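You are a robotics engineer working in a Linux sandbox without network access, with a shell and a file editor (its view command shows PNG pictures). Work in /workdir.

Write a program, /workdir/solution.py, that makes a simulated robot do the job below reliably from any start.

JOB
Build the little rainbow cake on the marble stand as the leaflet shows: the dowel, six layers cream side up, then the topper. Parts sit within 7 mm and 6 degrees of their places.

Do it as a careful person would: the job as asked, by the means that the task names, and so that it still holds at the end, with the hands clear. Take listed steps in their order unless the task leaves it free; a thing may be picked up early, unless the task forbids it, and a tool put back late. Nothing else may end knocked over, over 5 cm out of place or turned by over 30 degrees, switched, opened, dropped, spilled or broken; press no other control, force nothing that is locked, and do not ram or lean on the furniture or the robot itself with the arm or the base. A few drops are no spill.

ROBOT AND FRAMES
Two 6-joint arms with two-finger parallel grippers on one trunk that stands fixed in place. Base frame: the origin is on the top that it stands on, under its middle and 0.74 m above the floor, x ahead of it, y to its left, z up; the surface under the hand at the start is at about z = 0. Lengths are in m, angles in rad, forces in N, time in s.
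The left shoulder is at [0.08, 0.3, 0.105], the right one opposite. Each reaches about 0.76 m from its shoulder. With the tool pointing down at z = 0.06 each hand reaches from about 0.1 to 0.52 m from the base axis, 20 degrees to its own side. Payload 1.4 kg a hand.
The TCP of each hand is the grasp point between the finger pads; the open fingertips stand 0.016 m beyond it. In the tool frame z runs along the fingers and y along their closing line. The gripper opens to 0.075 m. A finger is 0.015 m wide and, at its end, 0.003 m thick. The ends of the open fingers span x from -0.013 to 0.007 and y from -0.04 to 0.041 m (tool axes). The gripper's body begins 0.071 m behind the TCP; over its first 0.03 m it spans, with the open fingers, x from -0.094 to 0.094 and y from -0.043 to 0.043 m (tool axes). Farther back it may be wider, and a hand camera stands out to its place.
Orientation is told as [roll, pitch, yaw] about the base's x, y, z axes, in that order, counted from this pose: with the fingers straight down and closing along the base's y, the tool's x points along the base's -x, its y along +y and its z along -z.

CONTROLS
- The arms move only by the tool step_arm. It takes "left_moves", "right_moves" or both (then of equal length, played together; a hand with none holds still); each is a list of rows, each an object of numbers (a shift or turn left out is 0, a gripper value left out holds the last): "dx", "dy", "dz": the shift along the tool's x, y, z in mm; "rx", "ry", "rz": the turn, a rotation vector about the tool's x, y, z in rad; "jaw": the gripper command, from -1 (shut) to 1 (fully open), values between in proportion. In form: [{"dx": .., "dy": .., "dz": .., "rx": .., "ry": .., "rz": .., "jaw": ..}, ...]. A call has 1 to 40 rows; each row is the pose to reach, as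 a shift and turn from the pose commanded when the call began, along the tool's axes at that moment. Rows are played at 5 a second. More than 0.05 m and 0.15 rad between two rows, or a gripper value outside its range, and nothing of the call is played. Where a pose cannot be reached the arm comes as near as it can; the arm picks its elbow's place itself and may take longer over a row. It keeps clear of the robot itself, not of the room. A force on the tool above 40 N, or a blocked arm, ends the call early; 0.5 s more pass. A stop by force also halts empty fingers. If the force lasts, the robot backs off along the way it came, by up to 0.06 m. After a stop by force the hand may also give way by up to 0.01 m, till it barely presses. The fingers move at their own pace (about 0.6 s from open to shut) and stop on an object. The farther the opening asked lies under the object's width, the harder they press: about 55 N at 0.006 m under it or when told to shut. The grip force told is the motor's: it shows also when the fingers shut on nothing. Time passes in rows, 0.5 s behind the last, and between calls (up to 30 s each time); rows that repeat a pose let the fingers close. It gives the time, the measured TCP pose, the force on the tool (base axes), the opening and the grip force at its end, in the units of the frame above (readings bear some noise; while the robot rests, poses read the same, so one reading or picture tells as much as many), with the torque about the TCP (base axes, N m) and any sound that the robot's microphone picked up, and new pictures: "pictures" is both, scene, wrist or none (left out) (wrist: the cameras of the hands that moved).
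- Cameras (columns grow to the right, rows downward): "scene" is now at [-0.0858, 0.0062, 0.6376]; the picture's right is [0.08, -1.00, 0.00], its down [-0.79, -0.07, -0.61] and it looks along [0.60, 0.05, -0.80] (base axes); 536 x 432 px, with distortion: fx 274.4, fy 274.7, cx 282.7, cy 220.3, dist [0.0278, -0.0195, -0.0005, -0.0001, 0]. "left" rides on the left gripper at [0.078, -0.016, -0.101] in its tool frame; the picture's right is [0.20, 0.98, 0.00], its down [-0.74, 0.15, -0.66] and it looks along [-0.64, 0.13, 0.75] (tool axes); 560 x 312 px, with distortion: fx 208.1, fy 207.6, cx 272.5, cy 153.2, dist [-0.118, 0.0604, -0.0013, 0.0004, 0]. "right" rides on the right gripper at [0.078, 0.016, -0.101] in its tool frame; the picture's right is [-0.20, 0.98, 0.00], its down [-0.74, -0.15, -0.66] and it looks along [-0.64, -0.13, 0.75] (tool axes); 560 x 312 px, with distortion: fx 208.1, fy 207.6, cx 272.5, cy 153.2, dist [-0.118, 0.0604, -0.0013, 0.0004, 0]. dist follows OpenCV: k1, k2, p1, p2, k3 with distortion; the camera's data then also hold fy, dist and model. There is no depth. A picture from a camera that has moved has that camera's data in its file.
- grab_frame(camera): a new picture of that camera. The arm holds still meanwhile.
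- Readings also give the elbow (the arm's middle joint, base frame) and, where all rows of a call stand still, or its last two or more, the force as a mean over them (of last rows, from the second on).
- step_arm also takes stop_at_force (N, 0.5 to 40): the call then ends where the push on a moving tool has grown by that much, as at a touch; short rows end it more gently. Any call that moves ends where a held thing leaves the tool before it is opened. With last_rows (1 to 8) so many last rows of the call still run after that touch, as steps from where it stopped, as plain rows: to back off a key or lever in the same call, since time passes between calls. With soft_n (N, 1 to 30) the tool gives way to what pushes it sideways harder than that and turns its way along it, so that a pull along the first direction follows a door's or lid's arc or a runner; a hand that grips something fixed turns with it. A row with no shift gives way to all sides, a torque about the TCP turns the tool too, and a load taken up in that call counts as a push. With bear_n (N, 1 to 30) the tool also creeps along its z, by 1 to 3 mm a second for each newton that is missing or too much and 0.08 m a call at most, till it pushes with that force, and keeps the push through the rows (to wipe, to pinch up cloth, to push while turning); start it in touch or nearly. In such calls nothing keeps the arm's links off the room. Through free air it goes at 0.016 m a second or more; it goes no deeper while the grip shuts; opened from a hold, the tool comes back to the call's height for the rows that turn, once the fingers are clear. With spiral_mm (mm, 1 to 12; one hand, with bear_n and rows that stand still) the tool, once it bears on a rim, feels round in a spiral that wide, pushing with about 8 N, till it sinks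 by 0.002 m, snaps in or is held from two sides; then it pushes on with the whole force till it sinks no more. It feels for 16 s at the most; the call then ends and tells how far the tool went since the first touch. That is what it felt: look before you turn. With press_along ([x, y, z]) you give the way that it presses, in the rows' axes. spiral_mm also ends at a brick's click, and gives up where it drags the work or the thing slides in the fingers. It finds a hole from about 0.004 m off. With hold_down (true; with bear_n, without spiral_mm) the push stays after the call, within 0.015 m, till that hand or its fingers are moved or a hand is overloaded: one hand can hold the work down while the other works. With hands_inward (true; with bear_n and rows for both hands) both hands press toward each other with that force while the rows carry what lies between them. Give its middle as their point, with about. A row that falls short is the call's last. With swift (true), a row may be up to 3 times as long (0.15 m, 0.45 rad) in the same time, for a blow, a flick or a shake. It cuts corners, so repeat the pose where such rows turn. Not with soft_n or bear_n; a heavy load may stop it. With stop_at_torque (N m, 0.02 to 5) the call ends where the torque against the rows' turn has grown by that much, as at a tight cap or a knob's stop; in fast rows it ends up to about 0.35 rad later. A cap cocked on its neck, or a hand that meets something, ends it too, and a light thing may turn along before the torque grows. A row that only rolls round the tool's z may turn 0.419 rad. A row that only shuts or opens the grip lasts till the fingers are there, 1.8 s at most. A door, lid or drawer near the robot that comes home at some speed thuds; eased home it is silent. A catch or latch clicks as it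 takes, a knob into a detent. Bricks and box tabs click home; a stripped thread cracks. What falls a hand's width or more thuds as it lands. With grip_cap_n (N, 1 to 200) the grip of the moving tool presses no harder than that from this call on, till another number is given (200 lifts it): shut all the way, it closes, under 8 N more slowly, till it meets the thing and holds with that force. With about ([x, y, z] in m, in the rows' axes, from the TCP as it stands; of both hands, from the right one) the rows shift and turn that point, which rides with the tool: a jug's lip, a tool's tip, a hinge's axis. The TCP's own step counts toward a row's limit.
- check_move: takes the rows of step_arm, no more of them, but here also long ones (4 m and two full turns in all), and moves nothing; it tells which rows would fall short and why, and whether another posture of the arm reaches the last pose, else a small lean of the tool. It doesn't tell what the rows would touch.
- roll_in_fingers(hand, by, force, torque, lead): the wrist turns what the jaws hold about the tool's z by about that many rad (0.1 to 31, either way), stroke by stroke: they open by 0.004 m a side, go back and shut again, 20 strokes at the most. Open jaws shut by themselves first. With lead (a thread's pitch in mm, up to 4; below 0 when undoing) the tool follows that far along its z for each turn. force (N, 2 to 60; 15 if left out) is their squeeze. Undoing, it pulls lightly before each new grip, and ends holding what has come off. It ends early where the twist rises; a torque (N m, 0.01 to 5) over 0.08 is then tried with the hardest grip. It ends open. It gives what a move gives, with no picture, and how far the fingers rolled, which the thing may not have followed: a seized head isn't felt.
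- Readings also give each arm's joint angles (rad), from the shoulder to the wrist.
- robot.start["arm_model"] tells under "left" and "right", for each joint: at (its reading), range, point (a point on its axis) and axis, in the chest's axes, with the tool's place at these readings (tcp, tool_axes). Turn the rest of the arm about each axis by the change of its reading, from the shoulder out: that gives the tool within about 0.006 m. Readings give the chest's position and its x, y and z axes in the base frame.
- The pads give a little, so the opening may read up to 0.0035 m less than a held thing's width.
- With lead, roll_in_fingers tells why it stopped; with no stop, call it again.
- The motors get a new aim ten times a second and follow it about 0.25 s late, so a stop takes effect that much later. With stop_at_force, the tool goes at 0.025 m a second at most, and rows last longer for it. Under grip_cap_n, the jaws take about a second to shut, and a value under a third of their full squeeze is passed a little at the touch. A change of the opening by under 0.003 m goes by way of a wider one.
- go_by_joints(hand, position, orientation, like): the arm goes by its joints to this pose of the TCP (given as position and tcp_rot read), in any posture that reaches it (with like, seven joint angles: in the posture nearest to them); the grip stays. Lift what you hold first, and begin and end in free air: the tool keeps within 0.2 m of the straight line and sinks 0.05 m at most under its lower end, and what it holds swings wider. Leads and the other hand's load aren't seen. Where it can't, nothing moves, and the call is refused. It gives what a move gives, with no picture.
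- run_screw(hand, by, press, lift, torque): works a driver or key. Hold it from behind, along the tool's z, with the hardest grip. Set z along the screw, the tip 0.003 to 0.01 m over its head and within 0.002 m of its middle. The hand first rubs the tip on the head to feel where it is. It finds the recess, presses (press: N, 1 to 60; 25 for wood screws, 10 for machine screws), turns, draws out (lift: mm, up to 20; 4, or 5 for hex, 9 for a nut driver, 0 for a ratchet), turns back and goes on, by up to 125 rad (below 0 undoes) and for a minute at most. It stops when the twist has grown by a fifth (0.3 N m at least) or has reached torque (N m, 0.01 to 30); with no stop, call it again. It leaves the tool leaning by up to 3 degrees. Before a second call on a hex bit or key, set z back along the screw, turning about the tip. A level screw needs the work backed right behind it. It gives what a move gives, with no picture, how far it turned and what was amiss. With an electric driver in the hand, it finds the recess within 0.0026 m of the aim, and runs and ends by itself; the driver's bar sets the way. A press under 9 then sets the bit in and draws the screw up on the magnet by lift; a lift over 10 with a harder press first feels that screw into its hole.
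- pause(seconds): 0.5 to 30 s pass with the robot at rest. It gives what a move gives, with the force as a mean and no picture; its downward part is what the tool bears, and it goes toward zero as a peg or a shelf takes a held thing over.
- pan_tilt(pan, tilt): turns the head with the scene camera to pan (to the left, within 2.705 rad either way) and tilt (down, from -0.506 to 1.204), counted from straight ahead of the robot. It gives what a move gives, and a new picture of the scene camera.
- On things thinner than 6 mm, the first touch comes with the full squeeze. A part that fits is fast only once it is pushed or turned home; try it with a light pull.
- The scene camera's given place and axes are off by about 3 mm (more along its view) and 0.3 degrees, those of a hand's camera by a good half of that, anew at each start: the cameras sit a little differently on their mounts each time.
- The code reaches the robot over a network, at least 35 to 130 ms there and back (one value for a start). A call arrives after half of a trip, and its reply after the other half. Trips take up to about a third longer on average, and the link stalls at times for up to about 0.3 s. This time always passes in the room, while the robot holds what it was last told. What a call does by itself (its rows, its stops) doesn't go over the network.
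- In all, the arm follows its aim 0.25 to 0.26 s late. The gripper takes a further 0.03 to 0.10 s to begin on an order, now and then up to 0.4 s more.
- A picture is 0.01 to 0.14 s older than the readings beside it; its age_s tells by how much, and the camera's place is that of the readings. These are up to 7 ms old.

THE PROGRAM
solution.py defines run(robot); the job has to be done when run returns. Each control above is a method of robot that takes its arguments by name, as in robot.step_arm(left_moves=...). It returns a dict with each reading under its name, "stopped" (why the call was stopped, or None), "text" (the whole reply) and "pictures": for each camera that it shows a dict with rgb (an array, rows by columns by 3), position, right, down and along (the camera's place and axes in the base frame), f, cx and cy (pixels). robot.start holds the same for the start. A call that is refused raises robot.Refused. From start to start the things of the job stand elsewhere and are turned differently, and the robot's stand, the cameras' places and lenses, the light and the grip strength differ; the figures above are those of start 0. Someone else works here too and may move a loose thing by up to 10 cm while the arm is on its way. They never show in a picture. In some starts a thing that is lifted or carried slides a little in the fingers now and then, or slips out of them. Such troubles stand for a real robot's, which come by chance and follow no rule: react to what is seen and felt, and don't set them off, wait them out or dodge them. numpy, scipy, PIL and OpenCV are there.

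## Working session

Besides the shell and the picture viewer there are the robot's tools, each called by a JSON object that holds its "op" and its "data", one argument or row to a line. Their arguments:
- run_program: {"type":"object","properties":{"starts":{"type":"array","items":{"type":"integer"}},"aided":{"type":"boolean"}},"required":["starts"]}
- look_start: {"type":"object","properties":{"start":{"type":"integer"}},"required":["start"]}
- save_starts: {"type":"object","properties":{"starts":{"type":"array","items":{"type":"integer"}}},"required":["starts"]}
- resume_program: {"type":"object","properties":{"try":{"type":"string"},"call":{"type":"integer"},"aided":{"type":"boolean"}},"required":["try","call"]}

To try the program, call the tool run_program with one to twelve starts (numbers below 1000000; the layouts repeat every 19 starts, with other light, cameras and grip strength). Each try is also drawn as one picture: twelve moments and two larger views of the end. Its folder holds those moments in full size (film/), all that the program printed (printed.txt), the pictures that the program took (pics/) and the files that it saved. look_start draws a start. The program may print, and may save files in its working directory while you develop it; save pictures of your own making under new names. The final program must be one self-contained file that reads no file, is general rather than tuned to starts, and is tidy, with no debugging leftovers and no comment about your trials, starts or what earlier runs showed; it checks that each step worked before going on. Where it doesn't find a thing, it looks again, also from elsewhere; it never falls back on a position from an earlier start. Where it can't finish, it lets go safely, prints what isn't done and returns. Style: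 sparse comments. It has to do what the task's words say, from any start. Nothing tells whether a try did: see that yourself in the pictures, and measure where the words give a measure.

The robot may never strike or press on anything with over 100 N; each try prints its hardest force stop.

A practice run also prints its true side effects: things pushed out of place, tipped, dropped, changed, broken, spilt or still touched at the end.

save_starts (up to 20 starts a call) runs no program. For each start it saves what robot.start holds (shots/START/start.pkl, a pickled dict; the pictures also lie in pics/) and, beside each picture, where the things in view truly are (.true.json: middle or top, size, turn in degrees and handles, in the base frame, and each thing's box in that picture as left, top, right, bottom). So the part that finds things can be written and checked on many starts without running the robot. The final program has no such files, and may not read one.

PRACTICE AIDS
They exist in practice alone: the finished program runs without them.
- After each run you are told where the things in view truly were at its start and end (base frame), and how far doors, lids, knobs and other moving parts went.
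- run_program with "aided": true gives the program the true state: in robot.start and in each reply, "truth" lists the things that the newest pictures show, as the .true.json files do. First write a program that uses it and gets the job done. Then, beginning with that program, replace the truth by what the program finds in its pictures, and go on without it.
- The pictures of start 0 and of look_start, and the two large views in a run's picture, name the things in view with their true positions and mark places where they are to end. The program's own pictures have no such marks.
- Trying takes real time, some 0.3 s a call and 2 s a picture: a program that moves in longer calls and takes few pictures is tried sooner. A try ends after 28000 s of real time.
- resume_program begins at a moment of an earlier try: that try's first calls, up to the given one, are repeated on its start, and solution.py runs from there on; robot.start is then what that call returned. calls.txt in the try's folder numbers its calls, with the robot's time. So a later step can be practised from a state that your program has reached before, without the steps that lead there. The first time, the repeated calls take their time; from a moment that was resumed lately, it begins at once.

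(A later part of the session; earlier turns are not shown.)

```bash
cd /workdir && sed -n 420,500p src/job.py && cat src/render.py
```

```text
    def recover(self, part):
        """Get clear after a failed step and look round; tells whether the part is in its place after all."""
        try:
            self.get_clear(part)
        except Trouble:
            self.stow(self.rig.other(self.busy))
            self.get_clear(part)
        if self.hold is None and self.mouths and self.confirm(part):
            self.park()
            return True
        self.mouths = {}
        if not self.survey(*[part] * (self.hold is None)):
            part.empty = []
            raise Trouble("it is nowhere to be seen")
        if self.hold is None and part.number == 0 and part.lies():
            self.tell_ends(part)

    def add(self, part):
        failed, misses = part.T is None, 0
        for whim in (0, 0, 0.25, -0.25, 0, 0.45, -0.45, 0.1, -0.1, 0.3, -0.3, 0):
            self.arms[0].whim = self.arms[1].whim = whim * failed
            try:
                if failed and self.recover(part):
                    return True
                failed, planner = False, Planner(self.room, part, self.mouth())
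                if self.hold is None:
                    misses = 0
                    self.pick(part, planner)
                if self.place(part, planner, misses):
                    return True
            except FAULTS as trouble:
                failed, misses = True, misses + 1
                print(f"{part.name}: {trouble}")
                log('TROUBLE', part.name, trouble, truth(part), '' if isinstance(trouble, Trouble) else traceback.format_exc())
                trouble_hook(self)

    def prepare(self):
        self.survey(self.parts[0], self.parts[-1])
        self.calibrate()

    def leave(self):
        """Put down what is still held and take the hands away."""
        if self.placed < len(self.parts) and self.busy:
            part = self.parts[self.placed]
            self.get_clear(part)
            if self.hold is not None:
                self.lay_down(part, Planner(self.room, part, self.mouth()).set_aside(self.busy, self.hold))
        self.park()

    def build(self):
        ready = self.room.stand is not None or persist(self.prepare)
        while ready and self.placed < len(self.parts) and self.add(self.parts[self.placed]):
            self.room.things.pop(self.parts[self.placed].name, None)
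            self.placed, self.mouths = self.placed + 1, {}
            self.calibration.solve()
            if self.placed == 1:
                self.marks["mouth"] = self.calibration.landmark(self.mouth() + POLE * UP, [0.003, 0.003, 0.001])
            self.note_cake(self.mouth() - POLE * UP)
            checkpoint(self)
        persist(self.leave)
        left = [part.name for part in self.parts[self.placed:]]
        print("Not put in place: " + ", ".join(left) if left else "The cake is built.")


def persist(step):
    for _ in range(3):
        try:
            step()
            return True
        except FAULTS as trouble:
            print(trouble)


def run(robot):
    Baker(robot).build()


class Balls:
    """Balls of one size, squashed along z."""

    def __init__(self, centres, radius, half_height, paint):
        self.scale = np.array([1 / radius, 1 / radius, 1 / half_height])
        self.centres, self.paint = np.array(centres) * self.scale, paint

    def hits(self, o, d):
        o, d = o * self.scale, d * self.scale
        length = np.sqrt(np.einsum("ij,ij->i", d, d))
        to = self.centres - o
        b = (d / length[:, None]) @ to.T
        gap = b * b - ((to * to).sum(1) - 1)
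        i = np.flatnonzero((gap > 0).any(1))
        t = np.where(gap[i] > 0, b[i] - np.sqrt(np.abs(gap[i])), np.inf)
        nearest, t = t.argmin(1), t.min(1) / length[i]
        yield i, t, unit((d[i] * t[:, None] - to[nearest]) * self.scale), self.paint


class Lathe:
    """A profile of (radius, z) points turned about z, run from the bottom outward and up."""

    def __init__(self, profile, paints, frame=np.eye(4), cut=None):
        self.profile, self.paints, self.frame, self.cut = profile, paints, frame, cut

    def hits(self, o, d):
        R = self.frame[:3, :3]
        o, d = (o - self.frame[:3, 3]) @ R, d @ R
        dd, od, oo = d[:, 0] ** 2 + d[:, 1] ** 2, d[:, :2] @ o[:2], o[:2] @ o[:2]
        near = np.flatnonzero(od * od > dd * (oo - max(r for r, _ in self.profile) ** 2))
        d, dd, od = d[near], dd[near], od[near]
        dz = np.where(np.abs(d[:, 2]) < 1e-9, 1e-9, d[:, 2])
        for (r0, z0), (r1, z1), paint in zip(self.profile, self.profile[1:], self.paints):
            if z0 == z1:
                t = (z0 - o[2]) / dz
                r2 = oo + t * (2 * od + t * dd)
                ok = (r2 >= min(r0, r1) ** 2) & (r2 <= max(r0, r1) ** 2) & (dz * (r1 - r0) > 0)
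            else:
                slope = (r1 - r0) / (z1 - z0)
                r = r0 + slope * (o[2] - z0)
                a, b = dd - (slope * dz) ** 2 + 1e-12, od - r * slope * dz
                gap = b * b - a * (oo - r * r)
                t = (-b - np.sign(z1 - z0) * np.sqrt(np.abs(gap))) / a
                z = o[2] + t * dz
                ok = (gap > 0) & (z >= min(z0, z1)) & (z <= max(z0, z1))
            if self.cut is not None:
                ok &= o[1] + t * d[:, 1] > self.cut
            i = np.flatnonzero(ok & (t > 0))
            normal = np.empty((len(i), 3))
            normal[:, :2] = unit(o[:2] + d[i, :2] * t[i, None] + 1e-12) * (z1 - z0)
            normal[:, 2] = r0 - r1
            yield near[i], t[i], normal / np.hypot(z1 - z0, r1 - r0) @ R.T, paint


class Shape:
    """groups lists the paints that are plain, of a first hue, of a second hue and of any other."""

    def __init__(self, parts, rings, middle=None, groups=None):
        self.parts, self.middle, self.groups = parts, middle, groups
        self.hull = np.vstack([ring(r, z, 16) for r, z in rings])

    def cast(self, o, d):
        depth, normal, paint = np.full(len(d), np.inf), np.zeros((len(d), 3)), np.full(len(d), -1)
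        for part in self.parts:
            for i, t, n, k in part.hits(o, d):
                front = t < depth[i]
                i = i[front]
                depth[i], normal[i], paint[i] = t[front], n[front], k
        return depth, normal, paint


def spread(values, known):
    """Fill the unknown pixels from the nearest known ones."""
    known = known.astype(np.float32)[..., None]
    both = np.concatenate([values * known, known], -1).astype(np.float32)
    both = blur(both, 1.2) + 1e-2 * blur(both, 3.0) + 1e-6 * both.mean((0, 1)) + 1e-12
    return both[..., :-1] / both[..., -1:]


class Patch:
    """The part of a picture round a thing, compared with a drawing of its shape."""

    def __init__(self, view, shape, T, stride, hidden):
        self.view, self.shape, self.stride = view, shape, stride
        local = apply(inv(view.T) @ T, shape.hull)
        uv = view.pixels(local)
        self.low = np.maximum(np.floor(uv.min(0) - 7 * stride), 0).astype(int)
        high = np.minimum(uv.max(0) + 8 * stride, [view.w, view.h])
        self.size = w, h = tuple(int(n) for n in (high - self.low) // stride)
        self.usable = min(w, h) > 8 and local[:, 2].min() > 0.01
        if not self.usable:
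            return
        window = np.s_[self.low[1]:self.low[1] + h * stride, self.low[0]:self.low[0] + w * stride]
        self.rgb = blur(self.shrink(view.rgb[window]), 0.6)
        self.free = self.shrink((view.robot | hidden)[window].astype(np.float32)) < 0.3
        n = 3 if w * h < 3000 else 2
        grid = np.stack(np.meshgrid(np.arange(w * n), np.arange(h * n)), -1)
        grid = grid + np.random.default_rng(0).random(grid.shape)
        self.rays = view.rays(grid * stride / n - 0.5 + self.low)

    def shrink(self, image):
        return cv2.resize(image, self.size, interpolation=cv2.INTER_AREA)

    def compare(self, T):
        """Normal equations for a shift and turn of T, the share of contrast explained, the colours."""
        view, fine = self.view, self.rays.shape[:2]
        C = inv(T) @ view.T
        depth, normal, paint = self.shape.cast(C[:3, 3], self.rays.reshape(-1, 3) @ C[:3, :3].T)
        hit = paint >= 0
        cover = self.shrink(hit.reshape(fine).astype(np.float32))
        alpha = blur(cover, 1.0)
        use = self.free & (blur(cover, 1.4) > 0.03)
        if (use & (cover > 0.5)).sum() < 12:
            return None
        back = spread(self.rgb, self.free & (alpha < 0.02)) * (1 - alpha[..., None])
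        light = np.c_[np.ones(len(hit)), normal].astype(np.float32).reshape(fine + (4,))
        paints = np.flatnonzero(np.bincount(paint[hit]))
        masks = [(paint == k).reshape(fine + (1,)) for k in paints]
        basis = np.concatenate([blur(self.shrink(light * m), 1.0) for m in masks], -1)
        A, y = basis[use].astype(float), (self.rgb - back)[use]
        ridge = np.diag(np.tile([1e-2, 0.3, 0.3, 0.3], len(paints)))
        weight = np.ones(len(A))
        for _ in range(2):
            tint = np.linalg.solve((A.T * weight) @ A + ridge, (A.T * weight) @ y)
            error = np.linalg.norm(y - A @ tint, axis=1)
            weight = 1 / (1 + (error / (3 * np.median(error) + 8)) ** 2)
        drawn = (basis @ tint.astype(np.float32) + back).astype(np.float32)
        gv, gu = (g[use] for g in np.gradient(drawn, axis=(0, 1)))
        far = self.shrink(np.where(hit, depth, 0).reshape(fine).astype(np.float32))
        far = blur(far, 1.4)[use] / blur(cover, 1.4)[use]
        local = unit(self.shrink(self.rays)[use]) * far[:, None]
        lever = apply(view.T, local) - T[:3, 3]
        moves = np.stack([np.broadcast_to(e, lever.shape) for e in np.eye(3)] + [np.cross(e, lever) for e in np.eye(3)])
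        flow = (view.pixels(local + 1e-5 * moves @ view.T[:3, :3]) - view.pixels(local)) / (1e-5 * self.stride)
        J = -(flow[..., :1] * gu + flow[..., 1:] * gv)
        J = np.concatenate([J, cv2.Laplacian(drawn, -1)[use][None]])
        J = J - A @ (np.linalg.solve((A.T * weight) @ A + ridge, A.T * weight) @ J)
        miss = y - A @ tint
        noise = 8 * ((weight * error ** 2).sum() / (3 * weight.sum()) + 1)
        Jw = (J * weight[:, None]).reshape(7, -1) / noise
        H, g = Jw @ J.reshape(7, -1).T, Jw @ miss.ravel()
        H[6, 6] += 10
        H, g = H[:6, :6] - np.outer(H[:6, 6], H[6, :6]) / H[6, 6], g[:6] - H[:6, 6] * g[6] / H[6, 6]
        sv, su = (s[use] for s in np.gradient(self.rgb, axis=(0, 1)))
        match = (su * gu + sv * gv).sum() / np.sqrt((su ** 2 + sv ** 2).sum() * (gu ** 2 + gv ** 2).sum() + 1e-9)
        colours = {}
        for j, k in enumerate(paints):
            share = A[:, 4 * j]
            if share.sum() > 1:
                colours[k] = A[:, 4 * j:4 * j + 4].sum(0) @ tint[4 * j:4 * j + 4] / share.sum()
        return H, g, match, colours


class Fit:
    def __init__(self, T, match=0.0, colours=None):
        self.T, self.match, self.colours = T, match, colours or {}
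        self.p, self.axis = T[:3, 3], T[:3, 2]


def best_of(fits, least=-np.inf):
    return max((found for found in fits if found and found.match > least), key=lambda found: found.match, default=None)


def fit(view, shape, T, strides, loose, hidden=False, locked=(0, 0, 0)):
    """Move a shape till its drawing matches the picture; loose says how far it may shift and turn, but not about locked."""
    first, result = T, Fit(T)
    prior = np.diag(np.r_[np.ones(3) / loose[0], np.ones(3) / loose[1]] ** 2)
    prior[3:, 3:] += 1e6 * np.outer(locked, locked)
    for stride in strides:
        patch = Patch(view, shape, T, stride, hidden)
        for _ in range(7):
            terms = patch.usable and patch.compare(T)
            if not terms:
                break
            H, g, match, colours = terms
            gone = np.r_[T[:3, 3] - first[:3, 3], rotvec(T[:3, :3] @ first[:3, :3].T)]
            step = np.linalg.solve(H + prior, g - prior @ gone)
            after = apply(pose(rot(step[3:]) @ T[:3, :3], T[:3, 3] + step[:3]), shape.hull)
            moved = np.abs(view.project(after) - view.project(apply(T, shape.hull))).max() / stride
            step *= min(1.0, 3.0 / (moved + 1e-9))
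            T = pose(rot(step[3:]) @ T[:3, :3], T[:3, 3] + step[:3])
            result = Fit(T, match, colours)
            if moved < (0.08 if stride == strides[-1] else 0.2):
                break
    return result


def edge_tensor(image, faint):
    """Strength and doubled direction of the edges, the strength levelled off above faint."""
    gv, gu = np.gradient(image, axis=(0, 1))
    uu, vv, uv = (blur((a * b).sum(-1), 0.5) for a, b in ((gu, gu), (gv, gv), (gu, gv)))
    return np.stack([uu + vv, uu - vv, 2 * uv]) / (uu + vv + faint ** 2)


def seek(view, shape, T, reach, hidden=False, count=3):
    """Poses across the line of sight, best first, where the shape's edges lie on the picture's."""
    hull = apply(inv(view.T) @ T, shape.hull)
    middle, uv = hull.mean(0), view.pixels(hull)
    pad = int(1.2 * reach * view.f[0] / max(middle[2], 0.08)) + 1
    low = np.maximum(uv.min(0) - 4, -pad).astype(int)
    high = np.minimum(uv.max(0) + 5, [view.w + pad, view.h + pad]).astype(int)
    if min(high - low) < 9 or hull[:, 2].min() < 0.01:
        return []
    rays = view.rays(np.stack(np.meshgrid(*map(np.arange, low, high)), -1))
    C = inv(T) @ view.T
    _, normal, paint = shape.cast(C[:3, 3], rays.reshape(-1, 3) @ C[:3, :3].T)
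    drawing = np.c_[0.3 * normal, paint[:, None] == np.unique(paint)].reshape(rays.shape[:2] + (-1,))
    drawn = edge_tensor(blur(drawing.astype(np.float32), 0.9), 0.15)[1:]
    free = ~(view.robot | hidden)
    shown = np.vstack([edge_tensor(np.log(blur(view.rgb, 0.6) + 25), 0.04)[1:] * free, [free]]).astype(np.float32)
    shown = np.pad(shown, ((0, 0), (2 * pad,) * 2, (2 * pad,) * 2))[:, low[1] + pad:high[1] + 3 * pad, low[0] + pad:high[0] + 3 * pad]
    score = sum(cv2.matchTemplate(a, b, cv2.TM_CCORR) for a, b in zip(shown, [*drawn, -0.25 * (drawn ** 2).sum(0)]))
    peaks = np.argwhere(score == ndimage.maximum_filter(score, 7))
    peaks = peaks[np.argsort(-score[tuple(peaks.T)])[:count]]
    moved = view.rays(view.pixels(middle) + peaks[:, ::-1] - pad) * norm(middle) - middle
    return [Fit(shifted(T, view.T[:3, :3] @ d), match=score[tuple(peak)] / ((drawn ** 2).sum() + 1)) for d, peak in zip(moved, peaks)]


def guess_poses(view, shape, hues, middle, turns, reach, hidden):
    """Poses near a place, best first, whose outline and colours agree with the picture."""
    cell, half = 0.002, 19
    ray = middle - view.T[:3, 3]
    steps = np.arange(-half - reach // cell, half + reach // cell + 1) * cell
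    plane = middle + along(across(ray), steps) + along(np.cross(unit(ray), across(ray)), steps)[:, None]
    pixel = norm(ray) / view.f[0] / cell
    rgb = sample(view, plane, blur(view.rgb, max(0.5 / pixel, 0.3)))
    free = (sample(view, plane, (view.robot | hidden) * 1.0) < 0.5) & view.inside(view.project(plane))
    shown = (np.vstack([hues(rgb), edge_tensor(np.log(rgb + 25), 0.06)[1:], [free]]) * free).astype(np.float32)
    inner = np.abs(steps) < (half + 0.5) * cell
    rays = unit(plane[inner][:, inner] - view.T[:3, 3])
    guesses = []
    for R in turns:
        paint = shape.cast(shape.middle - ray @ R, rays.reshape(-1, 3) @ R)[2].reshape(rays.shape[:2])
        kinds = blur(np.stack([np.isin(paint, k) for k in shape.groups], -1).astype(np.float32), max(0.7 * pixel, 0.6))
        white, first, second, other = np.moveaxis(kinds, -1, 0)
        _, *edges = 0.8 * edge_tensor(kinds, 0.2)
        plain = 0.5 * (white - first - other)
        drawn = [plain, 2 * first - white, 2 * second - white, 2 * edges[0], 2 * edges[1],
                 -0.8 * np.maximum(plain, 0) - 0.7 * (first ** 2 + second ** 2) - edges[0] ** 2 - edges[1] ** 2]
        score = sum(cv2.matchTemplate(a, b.astype(np.float32), cv2.TM_CCORR) for a, b in zip(shown, drawn))
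        i, j = np.unravel_index(score.argmax(), score.shape)
        guesses.append(Fit(pose(R, plane[i + half, j + half] - R @ shape.middle), match=score[i, j]))
    return sorted(guesses, key=lambda guess: -guess.match)


def guess_near(view, shape, hues, T, reach, roll, hidden=False):
    """The best pose across the line of sight and rolled about it by up to that much."""
    middle = apply(T, shape.middle)
    turns = turn(unit(middle - view.T[:3, 3]), np.arange(-roll, roll + 0.01, 0.15)) @ T[:3, :3]
    return max(guess_poses(view, shape, hues, middle, turns, reach, hidden),
               key=lambda guess: guess.match * (1 - 0.25 * norm(guess.axis - T[:3, 2])))
```

```bash
cd /workdir && cat src/find.py && cat t92.py && cat t91.py && cat t88.py
```

```text
ORDER = ["purple", "blue", "green", "yellow", "orange", "red"]
# Logarithms of a sponge's colour over that of its cream, less their mean.
TINTS = {"purple": (0.03, -0.36, 0.33), "blue": (-0.40, -0.08, 0.48), "green": (-0.18, 0.39, -0.21),
         "yellow": (0.38, 0.27, -0.65), "orange": (0.58, 0.05, -0.63), "red": (0.63, -0.27, -0.36),
         "pink": (0.14, -0.16, 0.02), "brown": (0.24, 0.0, -0.24)}
CREAM_CAST = np.array([1.07, 1.01, 0.92])

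BOARD = 0.008
BOARD_HALF, REST_HALF = np.array([0.37, 0.16, BOARD / 2]), np.array([0.06, 0.025, 0.019])
LAYER_R, LAYER_H, SPONGE_H, HOLE_R, BEADS, BEAD_RING = 0.028, 0.016, 0.0125, 0.006, 15, 0.0225
STAND_R, STAND_TOP, SOCKET = 0.075, 0.042, 0.0235
DOWEL_R, DOWEL_L, BORE_R = 0.005, 0.119, 0.0027
POLE = DOWEL_L - SOCKET
REST_TOP, REST_DOWEL_TOP = 0.038, 0.133
LEAFLET_W, LEAFLET_H, LEAFLET_SLOPE = 0.42, 0.265, 0.5

SPONGE = Lathe([(HOLE_R, 0), (LAYER_R, 0), (LAYER_R, SPONGE_H), (HOLE_R, SPONGE_H), (HOLE_R, 0), (0, 0)],
               [0, 0, 0, 2, 3])
CREAM_BAND = Lathe([(0.027, SPONGE_H), (0.026, 0.0147), (BEAD_RING, 0.0157), (0.019, 0.0147), (0.018, SPONGE_H)],
                   [1] * 4)
CREAM = Balls(ring(BEAD_RING, 0.0128, BEADS), 0.0051, 0.0035, 1)


def pole(height):
    return Lathe([(DOWEL_R, 0), (DOWEL_R, height), (BORE_R, height), (0, height)], [4, 4, 5])


def layer_shape(cream, spike=0.0):
    return Shape([SPONGE, cream] + [pole(spike)] * (spike > 0), [(LAYER_R, 0), (LAYER_R, LAYER_H), (DOWEL_R, spike)],
                 LAYER_H / 2 * UP, ((1, 4), (0, 2), (), ()))


LAYER = layer_shape(CREAM_BAND)


class Plan:
    """A picture laid out flat on a level plane over the table."""
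    CELL = 0.0025

    def __init__(self, view, z, hidden=False):
        x, y = np.meshgrid(np.arange(0, 0.74, self.CELL), np.arange(-0.62, 0.66, self.CELL), indexing="ij")
        self.points = np.stack([x, y, np.full_like(x, z)], -1)
        self.rgb = blur(sample(view, self.points), 0.8)
        self.seen = view.inside(view.project(self.points)) & (sample(view, self.points, (view.robot | hidden) * 1.0) < 0.5)
        if view.screen:
            self.seen &= ~view.screen.hides(view.T[:3, 3], self.points)

    def at(self, image, offsets):
        return np.stack([np.roll(image, -np.round(o[:2] / self.CELL).astype(int), (0, 1)) for o in np.array(offsets)])

    def peaks(self, score, floor):
        i, j = np.nonzero((score == ndimage.maximum_filter(score, 15)) & (score > floor) & self.seen)
        return [(self.points[i[k], j[k]], score[i[k], j[k]]) for k in np.argsort(-score[i, j])]


def layer_spots(view):
    """Pale rings round coloured middles; a tilted layer's ring looks narrower."""
    plan = Plan(view, BOARD + SPONGE_H)
    pale, plain = np.log(plan.rgb.min(-1) + 20), -2 * saturation(plan.rgb)
    inner, *outer = (np.array([plan.at(x, ring(r, 0, 12)) for x in (pale, plain)]) for r in (0.0095, 0.0175, 0.022))
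    step = (np.array(outer) - inner).min(1).max(0)
    return [p for p, _ in plan.peaks(blur(np.sort(step, 0)[1:5].mean(0), 1), 0.06)[:16]]


def colour_name(colours):
    """Which layer has these colours of side, cream and top; None if no layer has."""
    if not {0, 1, 2} <= set(colours) or saturation(colours[1]) > 0.42:
        return None
    shade = np.log(np.maximum(colours[0], 4) / np.maximum(colours[1], 4))
    tint = shade - shade.mean()
    name = max(TINTS, key=lambda n: unit(TINTS[n]) @ tint)
    if name in ("orange", "brown"):
        name = "brown" if shade.max() < -0.65 else "orange"
    if shade.mean() < 0 and unit(TINTS[name]) @ unit(tint) > 0.94 and norm(tint) > 0.55 * norm(TINTS[name]):
        return name


def sponge_hues(name):
    """A function that tells how plain each pixel is and how much it has of this sponge's colour."""
    def hues(rgb):
        shares = np.log((np.abs(rgb) + 3) / CREAM_CAST) @ unit(np.array([TINTS[n] for n in ORDER])).T
        own, most = shares[..., ORDER.index(name)], np.maximum(shares.max(-1), 0.01)
        shade = np.minimum((own / norm(TINTS[name]) - 0.4) / 0.3, (own / most - 0.975) / 0.02)
        return np.clip([plainness(rgb), shade, 0 * shade], 0, 1)

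    return hues


def fit_layer(view, T, loose, hidden=False, spike=0.0, rough=True):
    radius = LAYER_R * view.f[0] / norm(T[:3, 3] - view.T[:3, 3]) * rough
    found = fit(view, layer_shape(CREAM_BAND, spike), T, (3, 2) if radius > 30 else (2, 1) if radius > 18 else (1,), loose, hidden)
    if found.match > 0.4:
        beads = sample(view, apply(found.T, ring(0.0215, 0.015, 120))).min(-1)
        spin = turn(UP, -np.angle(np.fft.rfft(beads)[BEADS]) / BEADS)
        found = fit(view, layer_shape(CREAM, spike), found.T @ pose(spin), (1,), loose, hidden)
    return found


def find_layers(view, room, loose=(0.03, 0.2)):
    """The layers that lie cream side up, by name."""
    layers = {}
    for p in layer_spots(view):
        found = fit_layer(view, pose(p=room.landing(view, p, SPONGE_H) - SPONGE_H * UP), loose)
        shown = found.axis[2] > 0.85 and sample(view, apply(found.T, LAYER.hull), view.robot * 1.0).mean() < 0.6
        name = shown and colour_name(found.colours)
        if name and found.match > 0.75:
            layers[name] = best_of([found, layers.get(name)])
    return layers


def find_stand(view, room):
    """The middle of the stand's top: pale and plain, with a round edge."""
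    plan = Plan(view, STAND_TOP)
    grey = np.log(plan.rgb.mean(-1) + 10)
    warm = np.log((plan.rgb[..., 0] + 10) / (plan.rgb[..., 2] + 10))
    pale = (saturation(plan.rgb) < 0.25) & (plan.rgb.min(-1) > 90)
    inner, outer = ring(STAND_R - 0.004, 0, 36), ring(STAND_R + 0.004, 0, 36)
    edge = plan.at(grey, inner) - plan.at(grey, outer) + np.abs(plan.at(warm, inner) - plan.at(warm, outer))
    edge = np.where(plan.at(pale, inner), np.tanh(edge / 0.12), -0.5) * plan.at(plan.seen, outer)
    found = plan.peaks(edge.mean(0) * (room.off_board(plan.points) < 0), 0.62)
    return found and Fit(pose(p=found[0][0]), found[0][1])


def woodiness(rgb):
    red, green, blue = np.moveaxis(np.log(rgb + 10), -1, 0)
    return np.clip((red - blue - 0.22) / 0.15, 0, 1) * (np.abs(green - 0.55 * red - 0.45 * blue) < 0.12)


def rectangle(x, y):
    corners = [(x, y, 0), (-x, y, 0), (-x, -y, 0), (x, -y, 0)]
    return np.vstack([np.linspace(corners[i - 1], corners[i], n)[1:-1] for i, n in enumerate((6, 12, 6, 12))])


def find_rest(view, hole):
    """Pose of the wooden block round the dowel's hole."""
    def contrast(T):
        inner, outer = (sample(view, apply(T, rectangle(*REST_HALF[:2] + grown))) for grown in (-0.005, 0.005))
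        own = np.median(inner, 0)
        return np.mean(np.minimum(norm(outer - own), 30) - np.minimum(norm(inner - own), 45))

    return max((pose(turn(UP, a), hole + d) @ pose(p=0.03 * AHEAD) for a in circle(90)
                for d in np.vstack([np.zeros(3), ring(0.005, 0, 4)])), key=contrast) @ pose(p=-REST_HALF[2] * UP)


def find_standing_dowel(view, hidden):
    """Where a thin pale upright line rises from a wooden block."""
    plan = Plan(view, REST_TOP, hidden)
    pale, free = blur(np.log(np.where(view.robot, 150, view.rgb.min(-1)) + 10), 0.6), 1.0 - hidden
    side = across(plan.points - view.T[:3, 3]) * 0.011
    ridges = []
    for up in along(UP, np.linspace(0.008, REST_DOWEL_TOP - REST_TOP - 0.008, 9)):
        middle, left, right = (sample(view, plan.points + up + k * side, pale) for k in (0, 1, -1))
        ridges.append(np.tanh(4 * np.maximum(middle - np.maximum(left, right), -0.1)) * sample(view, plan.points + up, free))
    block = plan.at(woodiness(plan.rgb), ring(0.018, 0, 12)).mean(0)
    found = plan.peaks(np.mean(ridges, 0) * np.minimum(block / 0.7, 1), 0.55)
    return found and Fit(pose(p=found[0][0] + (REST_DOWEL_TOP - REST_TOP - DOWEL_L) * UP), found[0][1])


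def find_lying_dowel(view, hidden):
    """A thin pale line on the table; which end is which is left open."""
    plan, found = Plan(view, BOARD + DOWEL_R, hidden), []
    pale = np.log(plan.rgb.min(-1) + 10)
    likely = plan.seen * plainness(plan.rgb) * (np.abs(plan.points - 0.31 * AHEAD) < [0.25, 0.55, 1]).all(-1)
    for R in tipped(circle(45, np.pi), np.pi / 2, 0):
        ridge = np.tanh(8 * np.maximum(pale - plan.at(pale, along(R[:, 1], [-0.009, 0.009])).max(0), -0.04)) * likely
        score = plan.at(ridge, along(R[:, 2], np.linspace(-0.055, 0.055, 23))).mean(0)
        found += [Fit(pose(R, p - DOWEL_L / 2 * R[:, 2]), match) for p, match in plan.peaks(score, 0.3)[:1]]
    return best_of(found)


def find_board(view):
    """Pose of the grey rectangle on the wood."""
    plan, found = Plan(view, BOARD / 2), []
    wood = (woodiness(plan.rgb) - 0.5) * plan.seen
    for R in turn(UP, np.radians(np.arange(78, 103, 1.5))):
        inner, outer = (plan.at(wood, rectangle(*BOARD_HALF[:2] + grown) @ R.T).mean(0) for grown in (-0.006, 0.006))
        found += [Fit(pose(R, p), score) for p, score in plan.peaks(blur(outer - inner, 1), 0.22)[:1]]
    return best_of(found)


def find_leaflet(view):
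    """A solid for the leaflet, found by its lower edge: paper behind it, wood before and beside it."""
    plan = Plan(view, 0.002)
    wood = woodiness(plan.rgb)
    half = LEAFLET_W / 2
    edge = [((0, y), (-0.008, 0)) for y in np.linspace(-half, half, 15)]
    lean = LEAFLET_SLOPE * AHEAD + UP
    score = np.mean([np.diff(plan.at(wood, [np.subtract(p, n), np.add(p, n)]), axis=0)[0] for p, n in edge], 0)
    picture = woodiness(blur(view.rgb, 0.8))
    for height in (0.01, 0.03, 0.05):
        for y in (-half, half):
            out, within = (sample(view, plan.points + height * lean + [0, y * k, 0], picture) for k in (1.04, 0.96))
            score = score + (out - within) / 6
    face = [height * lean + [0, y, 0] for height in (0.06, 0.14, 0.24) for y in np.linspace(-half, half, 5) * 0.9]
    score = score - 2 * np.mean([sample(view, plan.points + p, picture) for p in face], 0)
    score = score - (plan.points[..., 0] < 0.33)
    found = plan.peaks(blur(score.astype(np.float32), 1), 0.5)
    R, middle = turn(LEFT, np.arctan(LEAFLET_SLOPE)), LEAFLET_H / 2 * lean
    return found and Box(pose(R, found[0][0] + middle), [0.004, half, norm(middle)])


def masked(view, points):
    mask = np.zeros((view.h, view.w), np.uint8)
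    corners = np.clip(view.project(points), -3000, 3000).round().astype(np.int32)
    return cv2.fillConvexPoly(mask, cv2.convexHull(corners), 1) > 0


STAND_HOLE = Shape([Lathe([(0.0062, 0), (0.0045, 0), (0, 0)], [0, 1])], [(0.0062, 0)])
BORE, BARE_TOP = (Shape([Lathe([(DOWEL_R, z), (DOWEL_R, 0), (BORE_R, 0), (0, 0)], [0, 0, 1])], [(DOWEL_R, z), (DOWEL_R, 0)])
                  for z in (-0.003, -0.02))
DOWEL = Shape([Lathe([(0, 0), (DOWEL_R, 0), (DOWEL_R, DOWEL_L), (0, DOWEL_L)], [0] * 3)],
              [(DOWEL_R, z) for z in np.linspace(0, DOWEL_L, 5)], DOWEL_L / 2 * UP)
STAND = Shape([Lathe([(STAND_R, -0.009), (STAND_R, 0), (HOLE_R, 0), (0, 0)], [0, 0, 1])], [(STAND_R, -0.009), (STAND_R, 0)])
SPIKED_STAND = Shape([*STAND.parts, pole(POLE)], [(STAND_R, -0.009), (STAND_R, 0), (DOWEL_R, POLE)])


def trace_dowel(view, T, start, reach, tilt, hidden=False):
    """Move the dowel across the line of sight onto a pale, even stripe between two edges."""
    heights, cell = np.arange(start + 0.003, DOWEL_L - 0.002, 0.001), DOWEL_R / 10
    middle = apply(T, heights.mean() * UP)
    side = unit(np.cross(T[:3, 2], middle - view.T[:3, 3]))
    half = int((reach + 0.06 * tilt) / cell) + 16
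    points = apply(T, along(UP, heights))[:, None] + along(side, np.arange(-half, half + 1) * cell)
    strip = sample(view, points)
    free = (sample(view, points, (view.robot | hidden) * 1.0) < 0.5) & view.inside(view.project(points))
    edge, rough = (norm(ndimage.gaussian_filter(np.log(strip + 10), (1.5, 1, 0), order)) for order in ((0, 1, 0), (1, 0, 0)))
    edge, rough = (edge / (ndimage.maximum_filter1d(edge, 11, 1) + 0.02) - 0.3) * free, rough / (rough + 0.05)
    unlike = ndimage.uniform_filter1d((rough + 4 * np.maximum(saturation(strip) - 0.2, 0)) * free, 13, axis=1)
    score = np.roll(edge, 10, 1) + np.roll(edge, -10, 1) - unlike
    offset = slope = 0.0
    for span, step, lean in ((reach, cell, np.arange(-tilt, tilt + 0.005, 0.01)), (cell, cell / 5, np.linspace(-0.008, 0.008, 9))):
        offsets, slopes = grid(offset + np.arange(-span, span + step / 2, step), slope + lean)
        columns = half + (offsets[:, None] + slopes[:, None] * (heights - heights.mean())) / cell
        scores = ndimage.map_coordinates(score, np.broadcast_arrays(np.arange(len(heights)), columns), order=2).sum(1)
        scores /= max(free.mean(1).sum(), 5)
        best = (scores - 0.05 * (offsets / reach) ** 2 - 0.05 * (slopes / tilt) ** 2).argmax()
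        offset, slope = offsets[best], slopes[best]
    R = swing(T[:3, 2], T[:3, 2] + slope * side) @ T[:3, :3]
    return Fit(pose(R, middle + offset * side - heights.mean() * R[:, 2]), match=scores[best])


def slide_to_foot(view, T, level):
    """Move a standing dowel along the line of sight till it meets the wood at that level."""
    foot = apply(T, (level - T[2, 3]) * UP)
    near = unit((view.T[:3, 3] - foot) * [1, 1, 0]) * (DOWEL_R + 0.0012)
    points = foot + near + along(UP, np.arange(-0.025, 0.025, 0.0005))
    shown = ndimage.binary_erosion(view.inside(view.project(points)), iterations=6)
    step = ndimage.gaussian_filter1d(saturation(sample(view, points)), 3, order=1) * shown
    if step.min() > -0.012:
        return T
    return shifted(T, view.at_height(view.project(points[step.argmin()]), level) - near - foot)


def slide_to_end(view, T):
    """Move a hanging dowel along its length to the first edge across it."""
    near = unit((view.T[:3, 3] - T[:3, 3]) * [1, 1, 0]) * 0.8 * DOWEL_R
    shifts = along(T[:3, 2], np.arange(0.018, -0.022, -0.0005))
    points = (T[:3, 3] + near + shifts)[:, None] + along(np.cross(near, UP), np.linspace(-0.55, 0.55, 5))
    edge = norm(ndimage.gaussian_filter1d(np.log(sample(view, points) + 10).mean(1), 2, 0, 1))
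    ends = np.flatnonzero((edge == ndimage.maximum_filter1d(edge, 7)) & (edge > max(0.014, 3 * np.percentile(edge, 25))))
    ends = ends[ends <= ends[:1].sum() + 17]
    return shifted(T, shifts[ends[edge[ends] > 0.4 * edge[ends].max()][0]]) if len(ends) else T


def laid_level(view, T, z):
    """Move both ends of the dowel along their lines of sight to that height."""
    foot, top = view.at_height(view.project(apply(T, along(UP, [0, DOWEL_L]))), z)
    R = tipped(angle_about(UP, AHEAD, top - foot), np.pi / 2, 0)
    return pose(R, (foot + top - DOWEL_L * R[:, 2]) / 2)


def bore_darkness(view, T):
    """How much darker than its rim the middle of the dowel's upper end is."""
    steps = np.linspace(-0.002, 0.002, 9)
    places = grid(steps, steps, DOWEL_L + np.arange(-0.025, 0.025, 0.001)).T
    rim, hole = (np.log(sample(view, apply(T, places[:, None] + ring(r, 0, 12))).mean(-1) + 10) for r in (0.0039, 0.0007))
    return (np.sort(rim)[:, :4].mean(-1) - hole.mean(-1)).max()


def track_layer(view, name, T, reach, loose, roll=0.0, hidden=False, spike=0.0):
    hues = sponge_hues(name)
    guess = guess_near(view, layer_shape(CREAM_BAND, spike), hues, T, reach, roll, hidden)
    for rough in (False, True) * bool(guess.match > 30):
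        found = fit_layer(view, guess.T, loose, hidden, spike, rough)
        if found.match > 0.6 and hues(found.colours.get(0, CREAM_CAST))[1]:
            return found


def find_socket(view, near, reach, hidden):
    """A dark spot that has the stand's edge round it."""
    ray, steps = unit(near - view.T[:3, 3]), np.arange(-reach, reach, 0.0005)
    places = near + along(across(ray), steps) + along(np.cross(across(ray), ray), steps)[:, None]
    rim, hole = (np.log(sample(view, places[:, :, None] + ring(k * HOLE_R, 0, 12)) + 10) for k in (1.45, 0.4))
    dark = np.sort(rim.min(-1))[..., :8].mean(-1) - hole.max(-1).mean(-1) - sample(view, places, view.robot * 1.0)
    peaks = (dark == ndimage.maximum_filter(dark, 9)) & (dark > 0.1)
    best = best_of([Fit(pose(p=p), min(depth, 0.5) / 2 + edge.match) for p, depth in zip(places[peaks], dark[peaks])
                    for edge in seek(view, STAND, pose(p=p), 0.002, hidden)], 0.2)
    found = best and fit(view, STAND_HOLE, best.T, (1,), ([0.003, 0.003, 1e-4], 1e-3), hidden)
    return found and Fit(pose(p=view.at_height(view.project(found.p), near[2])), found.match)


def fit_top(view, shape, top, loose, hidden):
    """Move the dowel's upper end, across the line of sight only, to where the picture shows it."""
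    found, eye = fit(view, shape, pose(p=top), (1,), (loose, 1e-3), hidden), view.T[:3, 3]
    return eye + unit(found.p - eye) * norm(top - eye) if found.match > 0.3 else top


def find_bare_top(view, near, reach, hidden):
    guess = best_of(seek(view, SPIKED_STAND, pose(p=near - POLE * UP), reach, hidden), 0.06)
    if guess:
        top = guess.p + POLE * UP
        if not sample(view, top[None], (view.robot | hidden) * 1.0):
            return Fit(pose(p=fit_top(view, BARE_TOP, top, 0.002, hidden)), guess.match)
        return Fit(pose(p=near if norm(top - near) < 0.006 else top), guess.match)


def find_mouth(view, count, near, reach, hidden=False):
    """What takes the next part once so many are in place: the stand's hole or the dowel's upper end."""
    if count == 0:
        return find_socket(view, near, reach, hidden)
    bare, down = POLE - (count - 1) * LAYER_H, pose(p=-DOWEL_L * UP)
    if count == 1:
        top = find_bare_top(view, near, reach, hidden)
    else:
        spike = bare + LAYER_H
        below = track_layer(view, ORDER[count - 2], pose(p=near - spike * UP), reach, (0.006, 0.006), 0, hidden, spike)
        top = below and Fit(below.T @ pose(p=spike * UP), below.match)
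    if top and count > len(ORDER):
        over_cream = unit(view.T[:3, 3] - top.p)[2] > 0.2
        return Fit(pose(p=fit_top(view, BORE, top.p, [0.001, 0.001, 0.0003], hidden)), top.match) if over_cream else top
    return top and Fit(trace_dowel(view, top.T @ down, DOWEL_L - bare, 0.003, 0.03, hidden).T @ inv(down), top.match)
from dev import *
import collections
def log(*a): pass
S=pickle.load(open('layer_seqs.pkl','rb')); part=int(sys.argv[1])
G=collections.defaultdict(list); conv=[]; rolls=[]
for i,(run,k,name,h,w,t,off,vs) in enumerate(S):
    for v in vs: v.rgb=v.rgb.astype(np.float32)
    v0,v1=vs; s0=across(h[1][:3,3]-v0.T[:3,3]); s1=across(w[1][:3,3]-v1.T[:3,3])
    R=turn(s0,-0.052)@h[1][:3,:3]
    if part==0:
        T=pose(R,w[1][:3,3]+np.random.default_rng(i).normal(0,.0015,3))
        a=track_layer(v1,name,T,0.014,(0.004,0.1),0.45); b=track_layer(v1,name,T,0.014,(0.004,0.01),0)
        g=guess_near(v1,LAYER,sponge_hues(name),T,0.014,0.45); rolls.append(round(float((g.axis-T[:3,2])@s1),1))
        if a and b: G[run,k].append([(x.p-h[1][:3,3])@s1 for x in (a,b)]+[(a.axis-T[:3,2])@s1,(b.axis-T[:3,2])@s1,a.match,b.match])
        else: print('lost',run,w[0],bool(a),bool(b))
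    elif i%5==0:
        row=[]
        for d in (-0.6,-0.35,-0.15,0.15,0.35,0.6):
            mid=apply(h[1],LAYER.middle); Rd=turn(s0,d)@R
            f=track_layer(v0,name,pose(Rd,mid-Rd@LAYER.middle),0.014,(0.004,0.1),0.45)
            row.append(np.nan if not f else norm(f.axis-h[1][:3,2]))
        conv.append(row)
    S[i]=None
if part==0:
    d=np.vstack([np.array(x)[:,:2]-np.mean(x,0)[:2] for x in G.values() if len(x)>1]); print('pos noise',d.std(0)*1e3,np.abs(d).max(0)*1e3)
    A=np.vstack(list(G.values())); print('diff',np.std(A[:,0]-A[:,1])*1e3,np.abs(A[:,0]-A[:,1]).max()*1e3,'tilt',A[:,2:4].std(0),np.abs(A[:,2:4]).max(0),'match',A[:,4:].mean(0),A[:,4:].min(0)); print(collections.Counter(rolls))
else:
    c=np.array(conv); print('lost',np.isnan(c).mean(0),'wrong',(c>0.06).mean(0),np.nanmedian(c,0))
from dev import *
S=pickle.load(open('layer_seqs.pkl','rb')); rows=[]
for run,k,name,h,w,t,off,vs in S:
    rays=[x[1][:3,3]-v.T[:3,3] for x,v in zip((h,w),vs)]
    ax=unit(np.cross(*np.cross([h[1][:3,2],w[1][:3,2]],rays))); ax*=np.sign(ax[2])
    fw=unit(rays[0]*[1,1,0]); fw1=unit(rays[1]*[1,1,0])
    rows.append((ORDER.index(name),-unit(rays[0])[2],(h[1][:3,2]-ax)@fw,(w[1][:3,2]-ax)@fw1))
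r=np.array(rows)
for k in range(6): x=r[r[:,0]==k]; print(ORDER[k],len(x),x[:,2].mean().round(3),x[:,2].std().round(3),x[:,3].mean().round(3),x[:,3].std().round(3))
for lo in np.arange(0.2,0.95,0.1):
    x=r[(r[:,1]>lo)&(r[:,1]<=lo+.1)]
    if len(x): print(lo.round(1),len(x),x[:,2].mean().round(3),x[:,2].std().round(3))
from dev import *
from PIL import Image
def pic(run,n):
    f=glob.glob(f'runs/{run}/pics/{n:03d}_*.png')[0]; d=json.load(open(f[:-4]+'.json')); d['rgb']=np.array(Image.open(f).convert('RGB')); return d
b=state('033_start106',3); L,R=b.arms
T=pose(p=[.243,-.063,.148]); ims=[]
for n in [134,137,140,144,147,151,154,157,161,175,178,181,185,188]:
    L.opening=.055; R.opening=.004; L.lag=R.lag=np.zeros(6)
    v=L.view(pic('032_start106',n)); w=R.view(pic('032_start106',n+1))
    f=track_layer(v,'green',T,0.02,(0.004,0.1),0.45); f=track_layer(v,'green',f.T,0.02,(0.004,0.1),0.45)
    g=track_layer(w,'green',f.T,0.02,(0.004,0.1),0.45)
    m=[find_mouth(x,3,f.p-0.01*UP,0.02,ndimage.binary_dilation(masked(x,apply(y.T,LAYER.hull)),iterations=3)) for x,y in ((v,f),(w,g))]
    s=across(g.p-w.T[:3,3]); s0=across(f.p-v.T[:3,3])
    print(n,(L.q*1e3).round(),'hold',mm(f.axis[:2]),'watch',mm(g.axis[:2]),round(g.match,2),'tilt',mm([f.axis@s,g.axis@s]),'pos',mm([f.p@s,g.p@s,m[1].p@s]),mm([f.p@s0,m[0].p@s0]),'z',mm([f.p[2],g.p[2]]))
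    if n in (134,137,140,144):
        at=np.array([.24,-.065,.12]); im=outline(w,LAYER,g.T,0.07,450,at); im2=outline(w,DOWEL,m[1].T@pose(p=-DOWEL_L*UP),0.07,450,at,(0,0,255)); k=(im2==[0,0,255]).all(-1); im[k]=im2[k]; ims.append(im)
        if n<140: ims.append(crop(w,at,0.07,450))
    if n==144: break
mont(ims,'v/a.png',3,1)
```

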